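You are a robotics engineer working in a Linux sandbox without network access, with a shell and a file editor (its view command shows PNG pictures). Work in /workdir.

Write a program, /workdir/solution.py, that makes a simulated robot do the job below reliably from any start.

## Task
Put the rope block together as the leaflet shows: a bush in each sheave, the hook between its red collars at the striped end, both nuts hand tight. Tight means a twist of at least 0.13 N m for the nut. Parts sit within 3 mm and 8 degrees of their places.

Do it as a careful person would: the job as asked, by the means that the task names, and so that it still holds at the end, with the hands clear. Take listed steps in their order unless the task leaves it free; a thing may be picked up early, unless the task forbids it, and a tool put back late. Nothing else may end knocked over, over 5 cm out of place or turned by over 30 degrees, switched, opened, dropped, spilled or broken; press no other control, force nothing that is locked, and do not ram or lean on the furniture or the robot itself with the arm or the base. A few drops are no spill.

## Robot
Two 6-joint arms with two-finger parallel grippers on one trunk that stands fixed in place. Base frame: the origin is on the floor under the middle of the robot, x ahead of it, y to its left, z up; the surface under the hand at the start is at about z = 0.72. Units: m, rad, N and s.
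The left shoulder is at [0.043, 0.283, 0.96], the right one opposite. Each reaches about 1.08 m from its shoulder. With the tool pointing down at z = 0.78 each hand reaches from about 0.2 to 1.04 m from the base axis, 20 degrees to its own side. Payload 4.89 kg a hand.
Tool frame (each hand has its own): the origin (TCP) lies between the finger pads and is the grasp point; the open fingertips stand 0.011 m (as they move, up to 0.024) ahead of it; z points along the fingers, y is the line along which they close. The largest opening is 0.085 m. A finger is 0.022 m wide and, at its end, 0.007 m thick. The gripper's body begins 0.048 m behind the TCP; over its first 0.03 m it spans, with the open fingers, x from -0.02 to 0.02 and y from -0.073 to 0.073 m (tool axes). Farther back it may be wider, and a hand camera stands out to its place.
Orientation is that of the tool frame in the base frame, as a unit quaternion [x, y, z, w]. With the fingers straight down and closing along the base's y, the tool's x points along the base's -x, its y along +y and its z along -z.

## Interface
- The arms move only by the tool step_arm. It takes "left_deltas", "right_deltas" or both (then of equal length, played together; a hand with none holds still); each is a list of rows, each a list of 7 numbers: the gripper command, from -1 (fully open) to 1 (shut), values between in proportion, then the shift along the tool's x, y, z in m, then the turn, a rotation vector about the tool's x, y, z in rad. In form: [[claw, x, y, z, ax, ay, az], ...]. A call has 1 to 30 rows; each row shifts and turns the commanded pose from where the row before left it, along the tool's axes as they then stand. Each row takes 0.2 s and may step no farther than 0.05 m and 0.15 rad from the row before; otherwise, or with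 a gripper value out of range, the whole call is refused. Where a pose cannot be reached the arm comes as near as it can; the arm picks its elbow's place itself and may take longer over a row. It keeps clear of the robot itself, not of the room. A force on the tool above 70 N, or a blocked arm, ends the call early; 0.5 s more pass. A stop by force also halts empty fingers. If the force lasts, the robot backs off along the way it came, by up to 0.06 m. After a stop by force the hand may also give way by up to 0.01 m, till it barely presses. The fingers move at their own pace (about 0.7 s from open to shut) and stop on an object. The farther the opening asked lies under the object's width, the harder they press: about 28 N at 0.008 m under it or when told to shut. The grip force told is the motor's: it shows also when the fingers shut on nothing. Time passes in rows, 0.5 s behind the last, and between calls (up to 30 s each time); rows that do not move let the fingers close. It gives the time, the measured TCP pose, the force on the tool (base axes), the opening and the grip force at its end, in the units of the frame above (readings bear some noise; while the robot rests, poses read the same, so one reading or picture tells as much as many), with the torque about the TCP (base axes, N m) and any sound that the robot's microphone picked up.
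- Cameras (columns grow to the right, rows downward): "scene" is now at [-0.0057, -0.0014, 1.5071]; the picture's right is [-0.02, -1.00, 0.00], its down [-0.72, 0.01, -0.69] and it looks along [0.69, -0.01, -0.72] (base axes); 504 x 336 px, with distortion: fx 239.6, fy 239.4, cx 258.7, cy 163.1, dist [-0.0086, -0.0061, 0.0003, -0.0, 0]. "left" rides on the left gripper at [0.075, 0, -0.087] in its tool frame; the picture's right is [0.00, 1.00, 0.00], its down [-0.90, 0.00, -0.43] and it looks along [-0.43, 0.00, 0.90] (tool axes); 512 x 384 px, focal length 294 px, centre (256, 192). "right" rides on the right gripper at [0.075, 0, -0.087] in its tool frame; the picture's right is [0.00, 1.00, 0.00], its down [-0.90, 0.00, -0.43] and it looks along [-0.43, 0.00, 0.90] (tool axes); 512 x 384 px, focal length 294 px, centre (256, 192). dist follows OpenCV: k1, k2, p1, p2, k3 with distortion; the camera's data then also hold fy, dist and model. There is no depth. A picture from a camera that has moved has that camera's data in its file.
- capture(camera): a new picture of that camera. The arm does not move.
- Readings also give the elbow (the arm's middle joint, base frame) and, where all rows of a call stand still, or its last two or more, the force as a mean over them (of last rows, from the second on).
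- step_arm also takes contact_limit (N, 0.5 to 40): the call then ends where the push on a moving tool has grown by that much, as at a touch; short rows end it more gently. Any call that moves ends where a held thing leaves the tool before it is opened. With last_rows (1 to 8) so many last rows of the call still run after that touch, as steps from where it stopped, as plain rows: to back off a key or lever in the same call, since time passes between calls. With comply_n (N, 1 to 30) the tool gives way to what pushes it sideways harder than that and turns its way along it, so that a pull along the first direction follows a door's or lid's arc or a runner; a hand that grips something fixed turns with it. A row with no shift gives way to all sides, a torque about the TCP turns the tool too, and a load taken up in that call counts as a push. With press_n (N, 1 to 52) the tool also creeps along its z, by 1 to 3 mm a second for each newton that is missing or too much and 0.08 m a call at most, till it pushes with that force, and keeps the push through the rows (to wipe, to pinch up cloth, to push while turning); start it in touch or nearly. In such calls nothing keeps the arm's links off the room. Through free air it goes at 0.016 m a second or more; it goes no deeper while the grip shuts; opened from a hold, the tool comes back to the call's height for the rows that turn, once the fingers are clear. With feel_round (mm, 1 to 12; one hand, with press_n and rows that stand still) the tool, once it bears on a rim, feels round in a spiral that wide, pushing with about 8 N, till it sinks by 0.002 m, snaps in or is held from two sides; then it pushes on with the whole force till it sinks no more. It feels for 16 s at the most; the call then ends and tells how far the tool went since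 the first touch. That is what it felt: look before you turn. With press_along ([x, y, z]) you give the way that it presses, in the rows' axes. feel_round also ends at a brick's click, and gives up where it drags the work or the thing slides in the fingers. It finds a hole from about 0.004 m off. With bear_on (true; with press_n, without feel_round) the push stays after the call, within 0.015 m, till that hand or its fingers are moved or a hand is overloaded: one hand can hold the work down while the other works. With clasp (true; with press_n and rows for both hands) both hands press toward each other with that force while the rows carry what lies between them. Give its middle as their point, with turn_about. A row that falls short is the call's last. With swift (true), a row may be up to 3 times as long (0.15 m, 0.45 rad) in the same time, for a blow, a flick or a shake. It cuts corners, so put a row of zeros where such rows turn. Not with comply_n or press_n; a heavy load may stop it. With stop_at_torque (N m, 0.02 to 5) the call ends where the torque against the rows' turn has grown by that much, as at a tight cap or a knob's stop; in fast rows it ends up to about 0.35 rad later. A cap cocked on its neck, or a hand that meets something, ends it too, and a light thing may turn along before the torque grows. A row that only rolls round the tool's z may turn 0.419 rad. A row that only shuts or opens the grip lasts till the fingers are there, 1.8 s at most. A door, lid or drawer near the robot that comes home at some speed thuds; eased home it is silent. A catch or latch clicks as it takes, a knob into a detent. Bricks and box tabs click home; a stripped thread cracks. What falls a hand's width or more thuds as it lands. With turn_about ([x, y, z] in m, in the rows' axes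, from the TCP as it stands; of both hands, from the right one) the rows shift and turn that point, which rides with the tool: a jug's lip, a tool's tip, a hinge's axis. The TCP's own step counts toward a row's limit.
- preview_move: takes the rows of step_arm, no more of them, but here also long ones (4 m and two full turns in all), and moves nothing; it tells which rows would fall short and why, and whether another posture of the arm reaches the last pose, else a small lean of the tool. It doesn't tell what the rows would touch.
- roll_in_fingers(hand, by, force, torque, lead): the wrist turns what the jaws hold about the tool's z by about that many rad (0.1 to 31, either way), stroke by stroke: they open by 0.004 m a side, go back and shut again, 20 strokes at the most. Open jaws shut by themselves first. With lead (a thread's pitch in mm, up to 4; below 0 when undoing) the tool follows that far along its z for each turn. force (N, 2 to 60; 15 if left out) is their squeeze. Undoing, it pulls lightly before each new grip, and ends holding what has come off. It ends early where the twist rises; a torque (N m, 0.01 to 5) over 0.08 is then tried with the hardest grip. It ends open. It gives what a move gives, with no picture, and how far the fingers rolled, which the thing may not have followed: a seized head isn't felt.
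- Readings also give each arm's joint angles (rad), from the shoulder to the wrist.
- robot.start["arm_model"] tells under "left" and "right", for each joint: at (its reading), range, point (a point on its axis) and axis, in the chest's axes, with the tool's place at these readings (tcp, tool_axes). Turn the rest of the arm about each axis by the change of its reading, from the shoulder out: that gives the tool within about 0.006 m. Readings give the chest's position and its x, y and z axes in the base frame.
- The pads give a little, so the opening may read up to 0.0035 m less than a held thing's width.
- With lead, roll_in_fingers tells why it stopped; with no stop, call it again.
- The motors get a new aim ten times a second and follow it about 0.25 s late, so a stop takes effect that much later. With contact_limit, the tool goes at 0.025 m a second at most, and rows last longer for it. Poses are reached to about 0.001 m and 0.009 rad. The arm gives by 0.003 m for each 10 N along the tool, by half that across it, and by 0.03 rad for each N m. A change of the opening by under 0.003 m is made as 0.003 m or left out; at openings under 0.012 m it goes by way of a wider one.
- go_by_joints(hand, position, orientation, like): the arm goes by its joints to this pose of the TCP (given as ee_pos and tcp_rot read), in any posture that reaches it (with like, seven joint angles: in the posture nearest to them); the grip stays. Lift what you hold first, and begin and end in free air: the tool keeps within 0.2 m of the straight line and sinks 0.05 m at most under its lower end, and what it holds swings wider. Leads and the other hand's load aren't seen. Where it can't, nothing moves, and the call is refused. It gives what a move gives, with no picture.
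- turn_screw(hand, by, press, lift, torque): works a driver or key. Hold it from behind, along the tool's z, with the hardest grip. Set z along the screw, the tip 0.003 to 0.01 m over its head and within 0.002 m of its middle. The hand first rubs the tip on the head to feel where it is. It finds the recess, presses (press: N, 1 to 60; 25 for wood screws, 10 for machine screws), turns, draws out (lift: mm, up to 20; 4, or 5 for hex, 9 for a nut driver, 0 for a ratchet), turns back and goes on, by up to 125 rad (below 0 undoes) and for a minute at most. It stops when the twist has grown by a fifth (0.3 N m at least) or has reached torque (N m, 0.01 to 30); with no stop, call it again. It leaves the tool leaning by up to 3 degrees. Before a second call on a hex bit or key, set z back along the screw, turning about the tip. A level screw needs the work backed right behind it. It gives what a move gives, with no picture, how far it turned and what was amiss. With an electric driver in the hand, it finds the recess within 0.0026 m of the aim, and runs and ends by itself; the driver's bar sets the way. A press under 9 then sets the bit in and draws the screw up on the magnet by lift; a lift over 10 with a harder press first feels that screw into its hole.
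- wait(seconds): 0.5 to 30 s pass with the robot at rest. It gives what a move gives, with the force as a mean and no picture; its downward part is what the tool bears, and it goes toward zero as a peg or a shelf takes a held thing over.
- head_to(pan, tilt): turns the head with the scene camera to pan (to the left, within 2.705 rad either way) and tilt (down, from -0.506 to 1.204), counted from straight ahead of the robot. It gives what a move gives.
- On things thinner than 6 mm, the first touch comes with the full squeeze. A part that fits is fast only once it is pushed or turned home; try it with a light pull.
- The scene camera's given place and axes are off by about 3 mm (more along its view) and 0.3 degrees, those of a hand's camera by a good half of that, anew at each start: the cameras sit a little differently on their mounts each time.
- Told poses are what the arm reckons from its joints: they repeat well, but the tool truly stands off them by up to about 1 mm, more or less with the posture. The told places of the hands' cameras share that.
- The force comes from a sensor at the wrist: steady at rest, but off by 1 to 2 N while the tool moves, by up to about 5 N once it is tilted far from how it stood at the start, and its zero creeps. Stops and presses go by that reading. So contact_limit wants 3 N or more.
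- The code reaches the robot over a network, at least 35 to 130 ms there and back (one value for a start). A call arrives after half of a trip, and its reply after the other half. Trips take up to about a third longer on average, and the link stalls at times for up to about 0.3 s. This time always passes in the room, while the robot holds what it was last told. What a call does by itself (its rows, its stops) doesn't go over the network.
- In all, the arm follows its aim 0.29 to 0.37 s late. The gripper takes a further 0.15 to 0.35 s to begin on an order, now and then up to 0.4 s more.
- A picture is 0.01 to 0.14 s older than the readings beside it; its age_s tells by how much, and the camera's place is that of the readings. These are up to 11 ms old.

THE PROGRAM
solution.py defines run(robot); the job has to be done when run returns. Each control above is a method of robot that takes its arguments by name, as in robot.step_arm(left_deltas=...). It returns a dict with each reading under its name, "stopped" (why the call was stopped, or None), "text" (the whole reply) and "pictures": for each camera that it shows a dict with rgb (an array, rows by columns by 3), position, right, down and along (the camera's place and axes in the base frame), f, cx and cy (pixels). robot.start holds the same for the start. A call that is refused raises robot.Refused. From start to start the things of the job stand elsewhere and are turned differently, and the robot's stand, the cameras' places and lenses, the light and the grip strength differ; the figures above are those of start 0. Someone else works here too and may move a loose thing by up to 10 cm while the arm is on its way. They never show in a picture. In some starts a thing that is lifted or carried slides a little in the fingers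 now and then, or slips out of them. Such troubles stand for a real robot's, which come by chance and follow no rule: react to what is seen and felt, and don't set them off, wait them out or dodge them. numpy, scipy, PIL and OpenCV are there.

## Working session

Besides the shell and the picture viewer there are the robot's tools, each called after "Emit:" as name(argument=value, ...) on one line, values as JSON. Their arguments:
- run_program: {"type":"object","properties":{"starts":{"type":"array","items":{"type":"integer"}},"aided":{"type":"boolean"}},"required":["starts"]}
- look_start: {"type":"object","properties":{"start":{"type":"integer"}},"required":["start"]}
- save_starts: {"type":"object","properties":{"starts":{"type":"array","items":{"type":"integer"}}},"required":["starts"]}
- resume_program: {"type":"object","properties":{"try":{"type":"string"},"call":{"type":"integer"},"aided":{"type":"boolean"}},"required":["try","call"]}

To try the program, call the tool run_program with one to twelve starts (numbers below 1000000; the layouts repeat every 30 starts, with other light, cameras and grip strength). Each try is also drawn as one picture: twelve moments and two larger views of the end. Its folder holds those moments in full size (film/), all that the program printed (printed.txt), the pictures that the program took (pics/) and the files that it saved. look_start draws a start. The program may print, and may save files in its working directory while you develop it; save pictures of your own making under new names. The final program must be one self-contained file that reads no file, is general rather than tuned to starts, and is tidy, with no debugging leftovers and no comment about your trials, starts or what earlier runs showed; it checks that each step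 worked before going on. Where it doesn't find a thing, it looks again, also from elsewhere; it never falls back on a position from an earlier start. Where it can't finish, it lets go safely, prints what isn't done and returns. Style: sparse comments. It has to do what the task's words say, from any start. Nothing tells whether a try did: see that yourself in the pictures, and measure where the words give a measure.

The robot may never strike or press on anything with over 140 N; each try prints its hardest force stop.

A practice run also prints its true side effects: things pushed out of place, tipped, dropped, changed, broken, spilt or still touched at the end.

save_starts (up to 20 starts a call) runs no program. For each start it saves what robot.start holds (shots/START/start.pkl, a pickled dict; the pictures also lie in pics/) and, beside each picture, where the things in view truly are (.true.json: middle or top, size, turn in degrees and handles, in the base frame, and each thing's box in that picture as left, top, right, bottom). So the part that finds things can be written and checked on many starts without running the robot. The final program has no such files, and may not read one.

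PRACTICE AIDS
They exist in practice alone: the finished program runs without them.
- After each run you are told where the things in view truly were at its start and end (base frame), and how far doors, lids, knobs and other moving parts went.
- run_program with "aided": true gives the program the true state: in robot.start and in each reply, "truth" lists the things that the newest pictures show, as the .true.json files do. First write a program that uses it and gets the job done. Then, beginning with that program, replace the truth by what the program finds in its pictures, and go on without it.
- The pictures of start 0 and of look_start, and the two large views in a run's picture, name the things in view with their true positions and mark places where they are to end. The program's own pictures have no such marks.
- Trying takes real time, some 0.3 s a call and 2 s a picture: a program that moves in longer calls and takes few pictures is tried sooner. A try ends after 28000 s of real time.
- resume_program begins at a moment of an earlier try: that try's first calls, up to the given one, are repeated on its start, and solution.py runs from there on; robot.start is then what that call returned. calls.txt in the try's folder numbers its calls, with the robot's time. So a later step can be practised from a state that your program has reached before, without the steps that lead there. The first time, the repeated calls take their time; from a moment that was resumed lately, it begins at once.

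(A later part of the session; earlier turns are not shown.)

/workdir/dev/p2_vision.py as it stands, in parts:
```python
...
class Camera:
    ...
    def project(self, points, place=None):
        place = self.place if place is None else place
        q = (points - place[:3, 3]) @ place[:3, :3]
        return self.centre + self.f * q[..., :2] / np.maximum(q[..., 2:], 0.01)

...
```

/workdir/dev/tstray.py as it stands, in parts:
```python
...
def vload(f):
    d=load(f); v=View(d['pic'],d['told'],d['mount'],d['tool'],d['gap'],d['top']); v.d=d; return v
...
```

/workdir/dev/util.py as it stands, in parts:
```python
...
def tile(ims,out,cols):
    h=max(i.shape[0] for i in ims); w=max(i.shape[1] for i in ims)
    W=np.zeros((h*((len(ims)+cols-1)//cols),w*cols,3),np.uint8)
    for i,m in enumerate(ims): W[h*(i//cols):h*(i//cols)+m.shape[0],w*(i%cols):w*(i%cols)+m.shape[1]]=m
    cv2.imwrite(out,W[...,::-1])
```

Emit:
run_program(starts=[1,2,3,4,5,6], aided=true)

```text
start 1: the program ran to its end; ended at 866 s after 436 calls; force stops 0; side effects: none; picture: runs/039_start1/film.png
truly, at the start (base frame, m): back cheek middle [0.679, 0.037, 0.75], turned 83.0 degrees; middle plate middle [0.711, 0.339, 0.736], turned -98.0 degrees; front cheek middle [0.808, 0.305, 0.736], turned -98.0 degrees; sheave middle [0.679, 0.224, 0.728], turned 3.0 degrees; bronze bush middle [0.632, -0.076, 0.728], turned -70.0 degrees; long spacer middle [0.766, 0.197, 0.728], turned -164.0 degrees; hook collar middle [0.804, -0.134, 0.726], turned -69.0 degrees; sheave middle [0.581, 0.216, 0.728], turned -88.0 degrees; bronze bush middle [0.573, -0.147, 0.728], turned -113.0 degrees; long spacer middle [0.591, 0.081, 0.728], turned -141.0 degrees; hook collar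 middle [0.825, -0.196, 0.726], turned -63.0 degrees; hook middle [0.811, -0.07, 0.727], turned -179.0 degrees; nut middle [0.66, -0.158, 0.725], turned -135.0 degrees; nut middle [0.806, -0.266, 0.725], turned 2.0 degrees; plate rest middle [0.759, 0.321, 0.727], turned -98.0 degrees
truly, at the end (base frame, m): back cheek middle [0.679, 0.035, 0.75], turned 82.0 degrees; middle plate middle [0.751, -0.01, 0.722], turned 80.0 degrees; front cheek middle [0.808, 0.305, 0.736], turned -98.0 degrees; sheave middle [0.679, 0.224, 0.728], turned 3.0 degrees; bronze bush middle [0.678, 0.027, 0.732], turned -10.0 degrees; long spacer middle [0.671, -0.022, 0.732], turned 99.0 degrees; hook collar middle [0.686, 0.092, 0.73], turned 97.0 degrees; sheave middle [0.678, 0.027, 0.732], turned -2.0 degrees; bronze bush middle [0.709, -0.012, 0.73], turned -176.0 degrees; long spacer middle [0.713, 0.053, 0.728], turned -83.0 degrees; hook collar middle [0.908, -0.169, 0.726], turned -69.0 degrees; hook middle [0.811, -0.07, 0.727], turned -179.0 degrees; nut middle [0.66, -0.158, 0.725], turned -135.0 degrees; plate rest middle [0.759, 0.321, 0.727], turned -98.0 degrees; stove leg middle [0.677, 0.845, 0.808], turned -90.0 degrees
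.5]), 'tilt', 0) [315, 317, 319, 321] cpu 7
[321] Looking again: the middle plate is out of reach.
[325] shift middle plate
[325] rescue middle plate [753.   6. 720.] True
[333] stray middle plate score 0.98 at [751.1 -10.5 721.7] tilt 1 ('err', array([ 0.1, -0.5, -0.3]), 'tilt', 0) [327, 329, 331, 333] cpu 7
[333] Looking again: the middle plate is out of reach.
[337] shift middle plate
[337] rescue middle plate [753.   6. 720.] True
[345] stray middle plate score 0.96 at [751.1 -10.2 721.8] tilt 1 ('err', array([ 0.1, -0.2, -0.2]), 'tilt', 0) [339, 341, 343, 345] cpu 8
[345] Looking again: the middle plate is out of reach.
[349] shift middle plate
[349] rescue middle plate [754.   6. 720.] True
[357] stray middle plate score 0.97 at [751.1 -10.5 721.6] tilt 0 ('err', array([ 0.1, -0.5, -0.4]), 'tilt', 0) [351, 353, 355, 357] cpu 8
[357] Looking again: the middle plate is out of reach.
[361] shift middle plate
[361] rescue middle plate [754.   6. 720.] True
[369] stray middle plate score 0.99 at [751.2 -10.3 721.7] tilt 0 ('err', array([ 0.2, -0.3, -0.3]), 'tilt', 0) [363, 365, 367, 369] cpu 8
[369] Looking again: the middle plate is out of reach.
[390] shift middle plate
[390] rescue middle plate [754.   7. 721.] True
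[399] stray middle plate score 0.98 at [750.9 -10.6 721.9] tilt 0 ('err', array([-0.1, -0.6, -0.1]), 'tilt', 0) [393, 395, 397, 399] cpu 8
[399] Looking again: the middle plate is out of reach.
[403] shift middle plate
[403] rescue middle plate [754.   6. 720.] True
[411] stray middle plate score 0.98 at [750.7 -10.5 721.6] tilt 1 ('err', array([-0.3, -0.5, -0.4]), 'tilt', 0) [405, 407, 409, 411] cpu 8
[411] Looking again: the middle plate is out of reach.
[415] shift middle plate
[415] rescue middle plate [754.   6. 720.] True
[423] stray middle plate score 0.99 at [750.9 -10.2 721.7] tilt 0 ('err', array([-0.1, -0.2, -0.3]), 'tilt', 0) [417, 419, 421, 423] cpu 8
[423] Looking again: the middle plate is out of reach.
[427] shift middle plate
[427] rescue middle plate [754.   6. 720.] True
[435] stray middle plate score 0.98 at [750.9 -10.6 721.7] tilt 0 ('err', array([-0.1, -0.6, -0.3]), 'tilt', 0) [429, 431, 433, 435] cpu 7
[435] Stopped: the middle plate is out of reach. Not done: putting on the middle plate, putting on the hook, putting on the collar, putting on the spacer, putting on the bush, putting on the sheave, putting on the front cheek, putting on the nut, putting on the nut, tightening a nut, tightening a nut.
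[436] END done 4

start 2: the program ran to its end; ended at 1162 s after 692 calls; force stops 0; side effects: none; picture: runs/039_start2/film.png
truly, at the start (base frame, m): back cheek middle [0.661, -0.145, 0.75], turned -5.0 degrees; middle plate middle [0.727, 0.198, 0.736], turned -120.0 degrees; front cheek middle [0.803, 0.131, 0.736], turned -120.0 degrees; sheave middle [0.596, 0.097, 0.728], turned -90.0 degrees; bronze bush middle [0.603, -0.218, 0.728], turned -118.0 degrees; long spacer middle [0.711, -0.032, 0.728], turned 75.0 degrees; hook collar middle [0.721, -0.213, 0.726], turned -89.0 degrees; sheave middle [0.629, 0.283, 0.728], turned -89.0 degrees; bronze bush middle [0.663, -0.257, 0.728], turned -144.0 degrees; long spacer middle [0.631, 0.033, 0.728], turned -18.0 degrees; hook collar middle [0.738, -0.289, 0.726], turned -90.0 degrees; hook middle [0.809, -0.237, 0.727], turned -86.0 degrees; nut middle [0.622, -0.408, 0.725], turned 90.0 degrees; nut middle [0.615, -0.305, 0.725], turned -136.0 degrees; plate rest middle [0.765, 0.164, 0.727], turned -120.0 degrees
truly, at the end (base frame, m): back cheek middle [0.661, -0.145, 0.75], turned -4.0 degrees; middle plate middle [0.636, -0.143, 0.743], turned -5.0 degrees; front cheek middle [0.804, 0.131, 0.736], turned -120.0 degrees; sheave middle [0.653, -0.144, 0.732], turned -120.0 degrees; long spacer middle [0.603, -0.141, 0.732], turned 51.0 degrees; hook collar middle [0.721, -0.213, 0.726], turned -89.0 degrees; sheave middle [0.629, 0.283, 0.728], turned -89.0 degrees; bronze bush middle [0.672, -0.208, 0.73], turned -179.0 degrees; long spacer middle [0.677, -0.189, 0.729], turned -162.0 degrees; hook collar middle [0.719, -0.149, 0.73], turned -116.0 degrees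; hook middle [0.708, -0.131, 0.732], turned -38.0 degrees; nut middle [0.622, -0.408, 0.725], turned 90.0 degrees; nut middle [0.615, -0.305, 0.725], turned -136.0 degrees; pan ring middle [0.785, 0.595, 0.724], turned -90.0 degrees; leg holder middle [0.735, 0.73, 0.738], turned -90.0 degrees
9) [415, 417, 419, 421] cpu 2
[421] Looking again: the hook is out of reach.
[443] shift hook
[443] rescue hook [ 677. -105.  719.] True
[451] stray hook score 0.96 at [ 708.3 -130.8  731.1] tilt 20 ('err', array([ 0.3,  0.2, -0.9]), 'tilt', 19) [445, 447, 449, 451] cpu 3
[451] Looking again: the hook is out of reach.
[473] shift hook
[473] rescue hook [ 676. -106.  720.] True
[481] stray hook score 0.96 at [ 708.2 -130.6  731.2] tilt 20 ('err', array([ 0.2,  0.4, -0.8]), 'tilt', 19) [475, 477, 479, 481] cpu 3
[481] Looking again: the hook is out of reach.
[503] shift hook
[503] rescue hook [ 677. -106.  719.] True
[511] stray hook score 0.95 at [ 708.2 -130.6  731.2] tilt 20 ('err', array([ 0.2,  0.4, -0.8]), 'tilt', 19) [505, 507, 509, 511] cpu 3
[511] Looking again: the hook is out of reach.
[533] shift hook
[533] rescue hook [ 677. -107.  719.] True
[541] stray hook score 0.96 at [ 708.1 -130.8  731.3] tilt 20 ('err', array([ 0.1,  0.2, -0.7]), 'tilt', 19) [535, 537, 539, 541] cpu 3
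[541] Looking again: the hook is out of reach.
[563] shift hook
[563] rescue hook [ 678. -108.  720.] True
[571] stray hook score 0.96 at [ 708.1 -130.6  731.3] tilt 20 ('err', array([ 0.1,  0.4, -0.7]), 'tilt', 19) [565, 567, 569, 571] cpu 3
[571] Looking again: the hook is out of reach.
[593] shift hook
[593] rescue hook [ 677. -105.  719.] True
[601] stray hook score 0.95 at [ 708.2 -130.9  731.1] tilt 20 ('err', array([ 0.2,  0.1, -0.9]), 'tilt', 19) [595, 597, 599, 601] cpu 3
[601] Looking again: the hook is out of reach.
[623] shift hook
[623] rescue hook [ 676. -106.  720.] True
[631] stray hook score 0.94 at [ 708.1 -130.7  731.5] tilt 20 ('err', array([ 0.1,  0.3, -0.5]), 'tilt', 19) [625, 627, 629, 631] cpu 3
[631] Looking again: the hook is out of reach.
[653] shift hook
[653] rescue hook [ 677. -106.  719.] True
[661] stray hook score 0.96 at [ 708.2 -130.7  731.4] tilt 20 ('err', array([ 0.2,  0.3, -0.6]), 'tilt', 19) [655, 657, 659, 661] cpu 2
[661] Looking again: the hook is out of reach.
[683] shift hook
[683] rescue hook [ 674. -108.  720.] True
[691] stray hook score 0.96 at [ 708.1 -130.5  731.6] tilt 20 ('err', array([ 0.1,  0.5, -0.4]), 'tilt', 19) [685, 687, 689, 691] cpu 3
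[691] Stopped: the hook is out of reach. Not done: putting on the hook, putting on the collar, putting on the spacer, putting on the bush, putting on the sheave, putting on the front cheek, putting on the nut, putting on the nut, tightening a nut, tightening a nut.
[692] END done 5

start 3: the program ran to its end; ended at 2391 s after 1056 calls; force stops 0; side effects: none; picture: runs/039_start3/film.png
truly, at the start (base frame, m): back cheek middle [0.691, -0.163, 0.75], turned 178.0 degrees; middle plate middle [0.721, 0.194, 0.736], turned -100.0 degrees; front cheek middle [0.816, 0.157, 0.736], turned -100.0 degrees; sheave middle [0.633, -0.028, 0.728], turned -62.0 degrees; bronze bush middle [0.573, -0.166, 0.728], turned -81.0 degrees; long spacer middle [0.818, -0.051, 0.728], turned 1.0 degrees; hook collar middle [0.809, -0.169, 0.726], turned -88.0 degrees; sheave middle [0.613, 0.248, 0.728], turned -94.0 degrees; bronze bush middle [0.736, -0.335, 0.728], turned -117.0 degrees; long spacer middle [0.842, -0.099, 0.728], turned 128.0 degrees; hook collar middle [0.858, -0.186, 0.726], turned -78.0 degrees; hook middle [0.82, -0.291, 0.727], turned -88.0 degrees; nut middle [0.584, -0.246, 0.725], turned 10.0 degrees; nut middle [0.713, -0.236, 0.725], turned -66.0 degrees; plate rest middle [0.768, 0.175, 0.727], turned -100.0 degrees
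truly, at the end (base frame, m): back cheek middle [0.691, -0.163, 0.75], turned 178.0 degrees; middle plate middle [0.716, -0.164, 0.743], turned 178.0 degrees; front cheek middle [0.816, 0.157, 0.736], turned -100.0 degrees; sheave middle [0.699, -0.164, 0.732], turned -90.0 degrees; long spacer middle [0.749, -0.166, 0.732], turned -16.0 degrees; hook collar middle [0.633, -0.162, 0.73], turned 4.0 degrees; sheave middle [0.613, 0.248, 0.728], turned -94.0 degrees; long spacer middle [0.725, -0.209, 0.728], turned 134.0 degrees; hook collar middle [0.858, -0.186, 0.726], turned -78.0 degrees; hook middle [0.71, -0.253, 0.737], turned -141.0 degrees; nut middle [0.584, -0.246, 0.725], turned 10.0 degrees; nut middle [0.714, -0.235, 0.725], turned -65.0 degrees; pan ring middle [0.785, 0.595, 0.724], turned -90.0 degrees; leg holder middle [0.735, 0.73, 0.738], turned -90.0 degrees
 at [ 715.  -257.3  730.2] tilt 25 ('err', array([ 5. , -4.3, -6.8]), 'tilt', 159) [866, 868, 871, 873, 875, 877, 879, 881] cpu 14
[899] stray hook score 0.62 at [ 711.1 -253.1  736.5] tilt 20 ('err', array([ 1.1, -0.1, -0.5]), 'tilt', 159) [884, 886, 888, 890, 893, 895, 897, 899] cpu 12
[899] rescue hook [ 746. -228.  736.] False
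[907] stray hook score 0.30 at [ 712.5 -254.4  728.5] tilt 9 ('err', array([ 2.5, -1.4, -8.5]), 'tilt', 159) [901, 903, 905, 907] cpu 11
[925] stray hook score 0.29 at [ 716.5 -228.7  780.1] tilt 68 ('err', array([ 6.5, 24.3, 43.1]), 'tilt', 159) [910, 912, 914, 916, 919, 921, 923, 925] cpu 13
[925] Looking again: no hook is to be seen.
[947] stray hook score 0.45 at [ 714.1 -256.9  733.2] tilt 20 ('err', array([ 4.1, -3.9, -3.8]), 'tilt', 159) [932, 934, 936, 938, 941, 943, 945, 947] cpu 16
[947] rescue hook [ 748. -231.  726.] False
[955] stray hook score 0.69 at [ 711.9 -254.7  737.5] tilt 21 ('err', array([ 1.9, -1.7,  0.5]), 'tilt', 159) [949, 951, 953, 955] cpu 11
[958] Looking again: the right hand met something on its way down.
[982] stray hook score 0.66 at [ 712.  -254.1  737.5] tilt 19 ('err', array([ 2. , -1.1,  0.5]), 'tilt', 159) [967, 969, 971, 973, 976, 978, 980, 982] cpu 14
[982] rescue hook [ 746. -228.  737.] False
[990] stray hook score 0.70 at [ 711.7 -254.4  737.9] tilt 21 ('err', array([ 1.7, -1.4,  0.9]), 'tilt', 159) [984, 986, 988, 990] cpu 10
[993] Looking again: the right hand met something on its way down.
[1017] stray hook score 0.36 at [ 713.4 -255.   730.5] tilt 5 ('err', array([ 3.4, -2. , -6.5]), 'tilt', 159) [1002, 1004, 1007, 1009, 1011, 1013, 1015, 1017] cpu 13
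[1017] rescue hook [ 747. -229.  723.] False
[1025] stray hook score 0.36 at [ 713.4 -255.2  729.7] tilt 10 ('err', array([ 3.4, -2.2, -7.3]), 'tilt', 159) [1019, 1021, 1023, 1025] cpu 11
[1043] stray hook score 0.65 at [ 710.4 -254.5  738. ] tilt 21 ('err', array([ 0.4, -1.5,  1. ]), 'tilt', 159) [1028, 1030, 1032, 1034, 1037, 1039, 1041, 1043] cpu 15
[1043] rescue hook [ 745. -229.  737.] False
[1051] stray hook score 0.67 at [ 711.7 -254.4  737.2] tilt 21 ('err', array([ 1.7, -1.4,  0.2]), 'tilt', 159) [1045, 1047, 1049, 1051] cpu 10
[1054] Stopped: the right hand met something on its way down. Not done: putting on the hook, putting on the collar, putting on the spacer, putting on the bush, putting on the sheave, putting on the front cheek, putting on the nut, putting on the nut, tightening a nut, tightening a nut.
[1056] END done 5

start 4: the program ran to its end; ended at 1450 s after 673 calls; force stops 0; side effects: none; picture: runs/039_start4/film.png
truly, at the start (base frame, m): back cheek middle [0.683, -0.061, 0.75], turned -59.0 degrees; middle plate middle [0.762, 0.302, 0.736], turned -101.0 degrees; front cheek middle [0.857, 0.264, 0.736], turned -101.0 degrees; sheave middle [0.7, 0.169, 0.728], turned 17.0 degrees; bronze bush middle [0.637, -0.193, 0.728], turned -71.0 degrees; long spacer middle [0.555, -0.191, 0.728], turned -54.0 degrees; hook collar middle [0.786, -0.157, 0.726], turned -108.0 degrees; sheave middle [0.605, 0.185, 0.728], turned -103.0 degrees; bronze bush middle [0.587, -0.146, 0.728], turned -121.0 degrees; long spacer middle [0.796, 0.082, 0.728], turned -78.0 degrees; hook collar middle [0.683, -0.172, 0.726], turned -82.0 degrees; hook middle [0.814, -0.272, 0.727], turned 90.0 degrees; nut middle [0.643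, -0.341, 0.725], turned -62.0 degrees; nut middle [0.61, -0.289, 0.725], turned -57.0 degrees; plate rest middle [0.809, 0.282, 0.727], turned -101.0 degrees; leaflet middle [1.031, -0.066, 0.853], turned -70.0 degrees
truly, at the end (base frame, m): back cheek middle [0.683, -0.061, 0.75], turned -59.0 degrees; middle plate middle [0.67, -0.04, 0.743], turned -59.0 degrees; front cheek middle [0.855, 0.264, 0.736], turned -101.0 degrees; sheave middle [0.7, 0.169, 0.728], turned 17.0 degrees; long spacer middle [0.567, -0.286, 0.728], turned -48.0 degrees; hook collar middle [0.713, -0.11, 0.73], turned 176.0 degrees; sheave middle [0.679, -0.054, 0.732], turned -173.0 degrees; bronze bush middle [0.732, -0.066, 0.73], turned -96.0 degrees; hook collar middle [0.659, -0.121, 0.726], turned -133.0 degrees; hook middle [0.716, -0.134, 0.732], turned 22.0 degrees; nut middle [0.643, -0.341, 0.725], turned -62.0 degrees; nut middle [0.61, -0.289, 0.725], turned -57.0 degrees; stove leg middle [0.677, 0.795, 0.808], turned -90.0 degrees; pan ring middle [0.785, 0.645, 0.724], turned -90.0 degrees
ok score 0.68 at [ 713.8 -132.4  732.7] tilt 22 ('err', array([-2.2,  1.6,  0.7]), 'tilt', 161) [498, 500, 502, 504] cpu 11
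[504] Looking again: the hook is out of reach.
[526] stray hook score 0.63 at [ 713.5 -132.   733.7] tilt 22 ('err', array([-2.5,  2. ,  1.7]), 'tilt', 161) [511, 513, 515, 517, 520, 522, 524, 526] cpu 15
[526] rescue hook [ 674. -147.  726.] False
[534] stray hook score 0.69 at [ 713.8 -132.3  732.4] tilt 22 ('err', array([-2.2,  1.7,  0.4]), 'tilt', 161) [528, 530, 532, 534] cpu 11
[534] Looking again: the hook is out of reach.
[556] stray hook score 0.66 at [ 714.6 -132.4  732.3] tilt 19 ('err', array([-1.4,  1.6,  0.3]), 'tilt', 161) [541, 543, 545, 547, 550, 552, 554, 556] cpu 15
[556] rescue hook [ 675. -147.  724.] False
[564] stray hook score 0.70 at [ 713.7 -132.3  732.8] tilt 22 ('err', array([-2.3,  1.7,  0.8]), 'tilt', 161) [558, 560, 562, 564] cpu 11
[564] Looking again: the hook is out of reach.
[586] stray hook score 0.32 at [ 708.5 -134.3  740.8] tilt 45 ('err', array([-7.5, -0.3,  8.8]), 'tilt', 161) [571, 573, 575, 577, 580, 582, 584, 586] cpu 17
[604] stray hook score 0.68 at [ 714.4 -132.7  732.7] tilt 21 ('err', array([-1.6,  1.3,  0.7]), 'tilt', 161) [589, 591, 593, 595, 598, 600, 602, 604] cpu 13
[604] rescue hook [ 675. -147.  725.] False
[612] stray hook score 0.66 at [ 713.9 -132.2  732.4] tilt 22 ('err', array([-2.1,  1.8,  0.4]), 'tilt', 161) [606, 608, 610, 612] cpu 11
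[612] Looking again: the hook is out of reach.
[634] stray hook score 0.70 at [ 713.9 -132.3  732.7] tilt 19 ('err', array([-2.1,  1.7,  0.7]), 'tilt', 161) [619, 621, 623, 625, 628, 630, 632, 634] cpu 14
[634] rescue hook [ 675. -148.  725.] False
[642] stray hook score 0.70 at [ 713.9 -132.5  732.8] tilt 23 ('err', array([-2.1,  1.5,  0.8]), 'tilt', 161) [636, 638, 640, 642] cpu 10
[642] Looking again: the hook is out of reach.
[664] stray hook score 0.65 at [ 713.8 -132.1  733.6] tilt 22 ('err', array([-2.2,  1.9,  1.6]), 'tilt', 161) [649, 651, 653, 655, 658, 660, 662, 664] cpu 14
[664] rescue hook [ 675. -147.  726.] False
[672] stray hook score 0.66 at [ 713.9 -132.4  732.9] tilt 23 ('err', array([-2.1,  1.6,  0.9]), 'tilt', 161) [666, 668, 670, 672] cpu 10
[672] Stopped: the hook is out of reach. Not done: putting on the hook, putting on the collar, putting on the spacer, putting on the bush, putting on the sheave, putting on the front cheek, putting on the nut, putting on the nut, tightening a nut, tightening a nut.
[673] END done 5

start 5: the program ran to its end; ended at 2262 s after 893 calls; force stops 0; side effects: none; picture: runs/039_start5/film.png
truly, at the start (base frame, m): back cheek middle [0.669, 0.004, 0.75], turned 117.0 degrees; middle plate middle [0.726, 0.173, 0.736], turned -88.0 degrees; front cheek middle [0.826, 0.157, 0.736], turned -88.0 degrees; sheave middle [0.75, 0.304, 0.728], turned -107.0 degrees; bronze bush middle [0.713, -0.175, 0.728], turned -105.0 degrees; long spacer middle [0.858, 0.042, 0.728], turned 164.0 degrees; hook collar middle [0.843, -0.011, 0.726], turned -78.0 degrees; sheave middle [0.666, 0.321, 0.728], turned -82.0 degrees; bronze bush middle [0.569, -0.205, 0.728], turned -118.0 degrees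; long spacer middle [0.884, -0.169, 0.728], turned 80.0 degrees; hook collar middle [0.65, -0.151, 0.726], turned -116.0 degrees; hook middle [0.8, -0.155, 0.727], turned -110.0 degrees; nut middle [0.682, -0.296, 0.725], turned -118.0 degrees; nut middle [0.751, -0.251, 0.725], turned -128.0 degrees; plate rest middle [0.776, 0.164, 0.727], turned -88.0 degrees
truly, at the end (base frame, m): back cheek middle [0.669, 0.004, 0.75], turned 117.0 degrees; middle plate middle [0.585, -0.091, 0.733], turned 136.0 degrees; front cheek middle [0.826, 0.157, 0.736], turned -88.0 degrees; sheave middle [0.613, -0.062, 0.728], turned -173.0 degrees; bronze bush middle [0.713, -0.175, 0.728], turned -105.0 degrees; long spacer middle [0.858, 0.042, 0.728], turned 164.0 degrees; hook collar middle [0.843, -0.011, 0.726], turned -78.0 degrees; sheave middle [0.672, -0.003, 0.732], turned -145.0 degrees; bronze bush middle [0.672, -0.003, 0.732], turned -52.0 degrees; long spacer middle [0.695, -0.048, 0.732], turned 55.0 degrees; hook collar middle [0.642, 0.056, 0.73], turned 173.0 degrees; hook middle [0.8, -0.155, 0.727], turned -110.0 degrees; stove leg middle [0.677, 0.845, 0.808], turned -90.0 degrees
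5.5, -1. ]), 'tilt', 22) [726, 728, 730, 732] cpu 19
[750] stray middle plate score 0.26 at [ 524.  -210.1  744. ] tilt 70 ('err', array([ -61. , -119.1,   11. ]), 'tilt', 22) [735, 737, 739, 741, 744, 746, 748, 750] cpu 26
[768] stray middle plate score 0.89 at [583.6 -91.  734.6] tilt 23 ('err', array([-1.4,  0. ,  1.6]), 'tilt', 22) [753, 755, 757, 759, 762, 764, 766, 768] cpu 29
[768] rescue middle plate [572. -78. 734.] False
[776] stray middle plate score 0.95 at [584.8 -91.5 733.4] tilt 21 ('err', array([-0.2, -0.5,  0.4]), 'tilt', 22) [770, 772, 774, 776] cpu 7
[776] Looking again: the middle plate is out of reach.
[798] stray middle plate score 1.00 at [583.7 -90.8 733.5] tilt 22 ('err', array([-1.3,  0.2,  0.5]), 'tilt', 22) [783, 785, 787, 789, 792, 794, 796, 798] cpu 12
[798] rescue middle plate [572. -78. 732.] False
[806] stray middle plate score 0.95 at [584.7 -91.2 733.6] tilt 21 ('err', array([-0.3, -0.2,  0.6]), 'tilt', 22) [800, 802, 804, 806] cpu 8
[806] Looking again: the middle plate is out of reach.
[828] stray middle plate score 0.88 at [584.3 -90.9 733.7] tilt 22 ('err', array([-0.7,  0.1,  0.7]), 'tilt', 22) [813, 815, 817, 819, 822, 824, 826, 828] cpu 12
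[828] rescue middle plate [573. -78. 733.] False
[836] stray middle plate score 0.94 at [584.5 -91.5 733.4] tilt 21 ('err', array([-0.5, -0.5,  0.4]), 'tilt', 22) [830, 832, 834, 836] cpu 7
[836] Looking again: the middle plate is out of reach.
[858] stray middle plate score 0.45 at [ 527.4 -233.1  740.6] tilt 79 ('err', array([ -57.6, -142.1,    7.6]), 'tilt', 22) [843, 845, 847, 849, 852, 854, 856, 858] cpu 29
[858] rescue middle plate [ 526. -250.  743.] False
[866] stray middle plate score 0.33 at [ 575.7 -116.4  760.8] tilt 36 ('err', array([ -9.3, -25.4,  27.8]), 'tilt', 22) [860, 862, 864, 866] cpu 18
[884] stray middle plate score 0.43 at [ 528.4 -198.6  741.2] tilt 78 ('err', array([ -56.6, -107.6,    8.2]), 'tilt', 22) [869, 871, 873, 875, 878, 880, 882, 884] cpu 29
[884] rescue middle plate [ 526. -182.  746.] False
[892] stray middle plate score 0.89 at [584.1 -91.2 733.5] tilt 21 ('err', array([-0.9, -0.2,  0.5]), 'tilt', 22) [886, 888, 890, 892] cpu 7
[892] Stopped: the middle plate is out of reach. Not done: putting on the middle plate, putting on the hook, putting on the collar, putting on the spacer, putting on the bush, putting on the sheave, putting on the front cheek, putting on the nut, putting on the nut, tightening a nut, tightening a nut.
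[893] END done 4

start 6: the program ran to its end; ended at 1289 s after 632 calls; force stops 0; side effects: none; picture: runs/039_start6/film.png
truly, at the start (base frame, m): back cheek middle [0.647, -0.047, 0.75], turned 12.0 degrees; middle plate middle [0.724, 0.211, 0.736], turned -110.0 degrees; front cheek middle [0.811, 0.159, 0.736], turned -110.0 degrees; sheave middle [0.627, 0.067, 0.728], turned 73.0 degrees; bronze bush middle [0.57, -0.195, 0.728], turned -82.0 degrees; long spacer middle [0.64, -0.396, 0.728], turned 19.0 degrees; hook collar middle [0.636, -0.169, 0.726], turned -67.0 degrees; sheave middle [0.607, 0.186, 0.728], turned -158.0 degrees; bronze bush middle [0.736, -0.303, 0.728], turned -89.0 degrees; long spacer middle [0.803, -0.143, 0.728], turned -126.0 degrees; hook collar middle [0.696, -0.273, 0.726], turned -80.0 degrees; hook middle [0.822, -0.258, 0.727], turned -87.0 degrees; nut middle [0.667, -0.233, 0.725], turned -91.0 degrees; nut middle [0.714, -0.386, 0.725], turned 129.0 degrees; plate rest middle [0.767, 0.184, 0.727], turned -110.0 degrees
truly, at the end (base frame, m): back cheek middle [0.646, -0.047, 0.75], turned 12.0 degrees; middle plate middle [0.622, -0.052, 0.743], turned 12.0 degrees; front cheek middle [0.811, 0.159, 0.736], turned -110.0 degrees; sheave middle [0.627, 0.057, 0.728], turned 74.0 degrees; long spacer middle [0.581, 0.014, 0.729], turned 79.0 degrees; hook collar middle [0.669, 0.01, 0.726], turned -85.0 degrees; bronze bush middle [0.675, -0.079, 0.728], turned -87.0 degrees; hook collar middle [0.703, -0.035, 0.73], turned -69.0 degrees; hook middle [0.797, -0.025, 0.727], turned -48.0 degrees; nut middle [0.667, -0.233, 0.725], turned -91.0 degrees; pan ring middle [0.785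, 0.595, 0.724], turned -90.0 degrees; leg holder middle [0.735, 0.73, 0.738], turned -90.0 degrees
314, 316] cpu 21
[322] Looking again: the middle plate slipped out of the fingers.
[329] shift middle plate
[329] rescue middle plate [649.  23. 735.] True
[338] stray middle plate score 0.83 at [632.7  20.6 738.9] tilt 6 ('err', array([-0.3, -0.4,  0.9]), 'tilt', 5) [332, 334, 336, 338] cpu 21
[393] Looking again: the hook slipped out of the fingers.
[405] Looking again: the right hand met something on its way down.
[411] rescue hook [770.   7. 720.] True
[420] stray hook score 0.61 at [798.9 -22.9 726.3] tilt 2 ('err', array([ 1.9,  2.1, -0.7]), 'tilt', 180) [414, 416, 418, 420] cpu 11
[424] Looking again: the left hand met something on its way down.
[438] Looking again: the right hand met something on its way down.
[444] rescue hook [770.   7. 720.] True
[453] stray hook score 0.65 at [798.7 -22.7 726.7] tilt 2 ('err', array([ 1.7,  2.3, -0.3]), 'tilt', 180) [447, 449, 451, 453] cpu 12
[456] Looking again: the left hand met something on its way down.
[485] Looking again: the right hand met something on its way down.
[491] rescue hook [770.   7. 720.] True
[500] stray hook score 0.63 at [798.8 -22.8 726.5] tilt 2 ('err', array([ 1.8,  2.2, -0.5]), 'tilt', 180) [494, 496, 498, 500] cpu 10
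[503] Looking again: the left hand met something on its way down.
[517] Looking again: the right hand met something on its way down.
[523] rescue hook [770.   7. 720.] True
[532] stray hook score 0.66 at [799.2 -22.9 726.3] tilt 2 ('err', array([ 2.2,  2.1, -0.7]), 'tilt', 180) [526, 528, 530, 532] cpu 11
[536] Looking again: the right hand met something on its way down.
[548] Looking again: the right hand met something on its way down.
[572] rescue hook [770.   7. 720.] True
[581] stray hook score 0.64 at [798.9 -22.7 726.6] tilt 2 ('err', array([ 1.9,  2.3, -0.4]), 'tilt', 180) [575, 577, 579, 581] cpu 11
[584] Looking again: the left hand met something on its way down.
[598] Looking again: the right hand met something on its way down.
[604] rescue hook [770.   7. 720.] True
[613] stray hook score 0.65 at [798.8 -22.7 726.7] tilt 2 ('err', array([ 1.8,  2.3, -0.3]), 'tilt', 180) [607, 609, 611, 613] cpu 10
[616] Looking again: the left hand met something on its way down.
[630] Stopped: the right hand met something on its way down. Not done: putting on the hook, putting on the collar, putting on the spacer, putting on the bush, putting on the sheave, putting on the front cheek, putting on the nut, putting on the nut, tightening a nut, tightening a nut.
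[632] END done 5
```

```bash
cd /workdir/dev; cat > t.py <<'EOF'
exec(open('tstray.py').read().split("if __name__")[0])
ims=[]
for r,ns,c in (('039_start1',(429,433),(0.73,0,0.73)),('039_start2',(685,689),(0.70,-0.135,0.73)),('039_start3',(1045,1049),(0.71,-0.23,0.73)),('039_start4',(666,670),(0.71,-0.11,0.73)),('039_start5',(886,890),(0.6,-0.07,0.73)),('039_start6',(607,611),(0.78,-0.02,0.73))):
    for n in ns:
        v=vload('../runs/%s/v%04d.pkl'%(r,n)); u,w=v.project(np.array(c)).astype(int)
        im=np.pad(v.rgb,((100,100),(100,100),(0,0)))[w:w+200,u:u+200]
        ims.append(cv2.resize((255*(im/255)**0.7).astype(np.uint8),(400,400),interpolation=cv2.INTER_CUBIC))
tile(ims,'a.png',4)
EOF
python3 t.py; for s in 1 2 3 4 5 6; do echo "== $s"; grep -E "landed|TROUBLE|stray" ../runs/039_start$s/log.txt | grep -v "slipped" | cut -c1-150 | awk '/out of reach|met something/{n++} n<2' | head -24; done
```

```text
== 1
[46 79s] TROUBLE the collar is not where it was
[67 109s] step 0 collar landed [([19, -61, 6], 0), ([-168, -254, 6], 0)] known 2 of 2
[112 178s] step 1 spacer landed [([179, -66, 7], 0), ([29, -32, 7], 0)] known 2 of 2
[157 254s] step 2 bush landed [([-115, 41, 8], 0), ([-36, -37, 10], 90)] known 2 of 2
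[202 322s] step 3 sheave landed [([195, 24, 8], 0), ([22, -83, 8], 0)] known 2 of 2
[245 394s] step 4 middle plate landed [([-28, -78, 2], 0)] known 1 of 1
[255 412s] stray middle plate score 0.97 at [751.2 -10.4 721.3] tilt 1 ('err', array([ 0.2, -0.4, -0.7]), 'tilt', 0) [249, 251, 253, 255] cpu 7
[255 412s] TROUBLE the middle plate is out of reach
[267 442s] stray middle plate score 0.96 at [750.9 -10.4 721.4] tilt 1 ('err', array([-0.1, -0.4, -0.6]), 'tilt', 0) [261, 263, 265, 267] cpu 7
== 2
[57 90s] step 0 collar landed [([73, -63, 6], 0), ([48, -60, 6], 0)] known 1 of 2
[65 105s] stray collar score 0.85 at [ 695.7 -208.1  724.5] tilt 2 ('err', array([-0.3, -0.1, -1.5]), 'tilt', 0) [59, 61, 63, 65] cpu 11
[123 208s] step 1 spacer landed [([48, 117, 9], 0), ([27, -46, 10], 90)] known 2 of 2
[165 266s] step 2 bush landed [([-44, -77, 8], 0), ([24, -62, 10], 90)] known 2 of 2
[206 320s] step 3 sheave landed [([-70, 221, 9], 0), ([-59, 424, 9], 0)] known 2 of 2
[250 389s] step 4 middle plate landed [([26, 142, 3], 0)] known 1 of 1
[313 481s] step 5 hook landed [([54, 19, 12], 19)] known 0 of 1
[331 512s] stray hook score 0.95 at [ 708.2 -130.6  730.9] tilt 20 ('err', array([ 0.2,  0.4, -1.1]), 'tilt', 19) [325, 327, 329, 331] cpu 3
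[331 512s] TROUBLE the hook is out of reach
[361 565s] stray hook score 0.96 at [ 708.3 -130.6  731.3] tilt 20 ('err', array([ 0.3,  0.4, -0.7]), 'tilt', 19) [355, 357, 359, 361] cpu 3
== 3
[54 94s] step 0 collar landed [([15, 108, 6], 180), ([-160, 17, 6], 0)] known 2 of 2
[96 157s] step 1 spacer landed [([-115, -117, 8], 0), ([-24, 51, 8], 0)] known 2 of 2
[177 276s] step 3 sheave landed [([15, -102, 9], 0), ([100, -409, 9], 0)] known 2 of 2
[236 364s] step 4 middle plate landed [([-25, -230, 3], 0)] known 1 of 1
[251 392s] TROUBLE the middle plate has slid in the fingers
[304 483s] step 5 hook landed [([-15, 87, 17], 166)] known 0 of 1
[312 499s] stray hook score 0.25 at [ 716.5 -242.6  733.1] tilt 14 ('err', array([ 5.5,  8.4, -3.9]), 'tilt', 166) [306, 308, 310, 312] cpu 10
[332 543s] stray hook score 0.70 at [ 712.  -252.7  737.4] tilt 12 ('err', array([ 1. , -1.7,  0.4]), 'tilt', 166) [317, 319, 321, 323, 326, 328, 330,
[340 573s] stray hook score 0.28 at [ 719.2 -243.   735.8] tilt 34 ('err', array([ 8.2,  8. , -1.2]), 'tilt', 166) [334, 336, 338, 340] cpu 12
[358 618s] stray hook score 0.35 at [ 932.6 -298.   765. ] tilt 47 ('err', array([221.6, -47. ,  28. ]), 'tilt', 166) [343, 345, 348, 350, 352, 354, 3
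[366 649s] stray hook score 0.17 at [ 932.6 -317.7  760.3] tilt 48 ('err', array([221.6, -66.7,  23.3]), 'tilt', 166) [360, 362, 364, 366] cpu 10
[384 688s] stray hook score 0.30 at [ 722.2 -236.2  756.3] tilt 68 ('err', array([11.2, 14.8, 19.3]), 'tilt', 166) [369, 371, 373, 375, 378, 380, 382,
[384 688s] TROUBLE no hook is to be seen
[404 736s] stray hook score 0.33 at [ 715.  -233.1  755.6] tilt 64 ('err', array([ 4. , 17.9, 18.6]), 'tilt', 166) [389, 391, 393, 395, 398, 400, 402,
[422 780s] stray hook score 0.71 at [ 713.3 -254.6  738. ] tilt 13 ('err', array([ 2.3, -3.6,  1. ]), 'tilt', 166) [407, 409, 411, 413, 416, 418, 420,
[430 811s] stray hook score 0.34 at [ 711.3 -284.3  731.2] tilt 9 ('err', array([  0.3, -33.3,  -5.8]), 'tilt', 166) [424, 426, 428, 430] cpu 11
[448 855s] stray hook score 0.70 at [ 711.9 -252.7  737.3] tilt 12 ('err', array([ 0.9, -1.7,  0.3]), 'tilt', 166) [433, 435, 437, 439, 442, 444, 446,
[456 884s] stray hook score 0.35 at [ 713.6 -252.6  731.4] tilt 15 ('err', array([ 2.6, -1.6, -5.6]), 'tilt', 166) [450, 452, 454, 456] cpu 10
[456 884s] TROUBLE no hook is to be seen
[478 933s] stray hook score 0.34 at [ 711.5 -251.2  732. ] tilt 5 ('err', array([ 0.5, -0.2, -5. ]), 'tilt', 166) [463, 465, 468, 470, 472, 474, 476, 
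[496 975s] stray hook score 0.65 at [ 711.9 -252.   736.6] tilt 13 ('err', array([ 0.9, -1. , -0.4]), 'tilt', 166) [481, 483, 485, 487, 490, 492, 494,
[504 1004s] stray hook score 0.68 at [ 712.1 -252.7  737.2] tilt 14 ('err', array([ 1.1, -1.7,  0.2]), 'tilt', 166) [498, 500, 502, 504] cpu 11
[507 1024s] TROUBLE the right hand met something on its way down
[531 1062s] stray hook score 0.34 at [ 722.4 -245.3  737. ] tilt 54 ('err', array([11.4,  6.7,  1. ]), 'tilt', 167) [516, 518, 520, 522, 525, 527, 529
== 4
[57 94s] step 0 collar landed [([143, 39, 6], 0), ([47, -51, 6], 0)] known 2 of 2
[101 163s] step 1 spacer landed [([53, -177, 8], 0), ([17, 63, 8], 0)] known 2 of 2
[108 173s] TROUBLE the spacer is not where it was
[198 298s] step 3 sheave landed [([-181, 134, 8], 0), ([-115, 71, 8], 0)] known 2 of 2
[240 361s] step 4 middle plate landed [([-114, 161, 2], 0)] known 1 of 1
[286 434s] step 5 hook landed [([87, -8, 12], 161)] known 0 of 1
[294 449s] stray hook score 0.64 at [ 713.6 -132.2  732.6] tilt 20 ('err', array([-2.4,  1.8,  0.6]), 'tilt', 161) [288, 290, 292, 294] cpu 10
[294 449s] TROUBLE the hook is out of reach
[316 496s] stray hook score 0.70 at [ 714.7 -132.3  732.4] tilt 21 ('err', array([-1.3,  1.7,  0.4]), 'tilt', 161) [301, 303, 305, 307, 310, 312, 314,
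[324 526s] stray hook score 0.70 at [ 713.9 -132.6  732.6] tilt 23 ('err', array([-2.1,  1.4,  0.6]), 'tilt', 161) [318, 320, 322, 324] cpu 11
== 5
[58 104s] step 0 collar landed [([-85, -148, 6], 0), ([-9, 79, 6], 0)] known 2 of 2
[101 173s] step 1 spacer landed [([-46, -186, 9], 0), ([-25, 0, 13], 0)] known 1 of 2
[109 191s] stray spacer score 0.71 at [682.7 -24.3 731.7] tilt 88 ('err', array([-0.3,  0.7, -0.3]), 'tilt', 0) [103, 105, 107, 109] cpu 11
[128 243s] TROUBLE the spacer is not where it was
[140 262s] stray spacer score 0.91 at [595.8  14.3 727.5] tilt 90 ('err', array([-1.2,  0.3, -1.5]), 'tilt', 90) [134, 136, 138, 140] cpu 3
[192 351s] step 2 bush landed [([-172, 42, 9], 0), ([-20, 67, 11], 90)] known 1 of 2
[209 397s] TROUBLE the bush is not where it was
[224 424s] stray bush score 0.93 at [620.7 -52.9 730.4] tilt 90 ('err', array([-0.3, -0.9,  0.4]), 'tilt', 90) [218, 220, 222, 224] cpu 3
[277 520s] step 3 sheave landed [([-26, 79, 9], 0), ([292, -142, 9], 0)] known 2 of 2
[320 589s] step 4 middle plate landed [([-44, 82, 19], 0)] known 0 of 1
[341 634s] TROUBLE the middle plate is not where it was
[357 662s] stray middle plate score 0.94 at [620.  -79.5 738.1] tilt 1 ('err', array([ 0. , -0.5,  0.1]), 'tilt', 0) [351, 353, 355, 357] cpu 8
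[388 727s] stray middle plate score 1.00 at [583.7 -91.  733.4] tilt 22 ('err', array([-1.3,  0. ,  0.4]), 'tilt', 22) [373, 375, 377, 379, 382, 384, 
[396 755s] stray middle plate score 0.95 at [584.4 -91.3 733.5] tilt 21 ('err', array([-0.6, -0.3,  0.5]), 'tilt', 22) [390, 392, 394, 396] cpu 7
[396 755s] TROUBLE the middle plate is out of reach
[418 800s] stray middle plate score 0.89 at [584.  -90.8 733.7] tilt 22 ('err', array([-1. ,  0.2,  0.7]), 'tilt', 22) [403, 405, 407, 409, 412, 414, 
[426 828s] stray middle plate score 0.94 at [584.6 -91.4 733.5] tilt 21 ('err', array([-0.4, -0.4,  0.5]), 'tilt', 22) [420, 422, 424, 426] cpu 8
== 6
[57 91s] step 0 collar landed [([41, 52, 6], 0), ([11, -231, 6], 0)] known 2 of 2
[90 139s] TROUBLE the spacer is not where it was
[110 166s] step 1 spacer landed [([-43, 73, 9], 90), ([142, -125, 8], 0)] known 1 of 2
[163 257s] step 2 bush landed [([-97, -129, 8], 0), ([30, -36, 8], 0)] known 2 of 2
[206 322s] step 3 sheave landed [([12, 116, 8], 0), ([27, 74, 23], 5)] known 1 of 2
[215 343s] stray sheave score 0.86 at [650.4  28.7 742.2] tilt 5 ('err', array([ 0.4, -0.3, -0.8]), 'tilt', 5) [209, 211, 213, 215] cpu 9
[275 457s] step 4 middle plate landed [([12, 78, 18], 5)] known 0 of 1
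[283 473s] stray middle plate score 0.81 at [633.4  29.6 738.8] tilt 6 ('err', array([-0.6, -0.4,  0.8]), 'tilt', 5) [277, 279, 281, 283] cpu 22
[289 516s] TROUBLE the middle plate is not between the fingers
[302 540s] TROUBLE the middle plate is not where it was
[316 567s] stray middle plate score 0.82 at [633.9  27.  738.9] tilt 6 ('err', array([-0.1, -1. ,  0.9]), 'tilt', 5) [310, 312, 314, 316] cpu 21
[338 636s] stray middle plate score 0.83 at [632.7  20.6 738.9] tilt 6 ('err', array([-0.3, -0.4,  0.9]), 'tilt', 5) [332, 334, 336, 338] cpu 21
[397 753s] step 5 hook landed [([160, -8, 7], 180)] known 1 of 1
[405 767s] TROUBLE the right hand met something on its way down
[420 800s] stray hook score 0.61 at [798.9 -22.9 726.3] tilt 2 ('err', array([ 1.9,  2.1, -0.7]), 'tilt', 180) [414, 416, 418, 420] cpu 11
```

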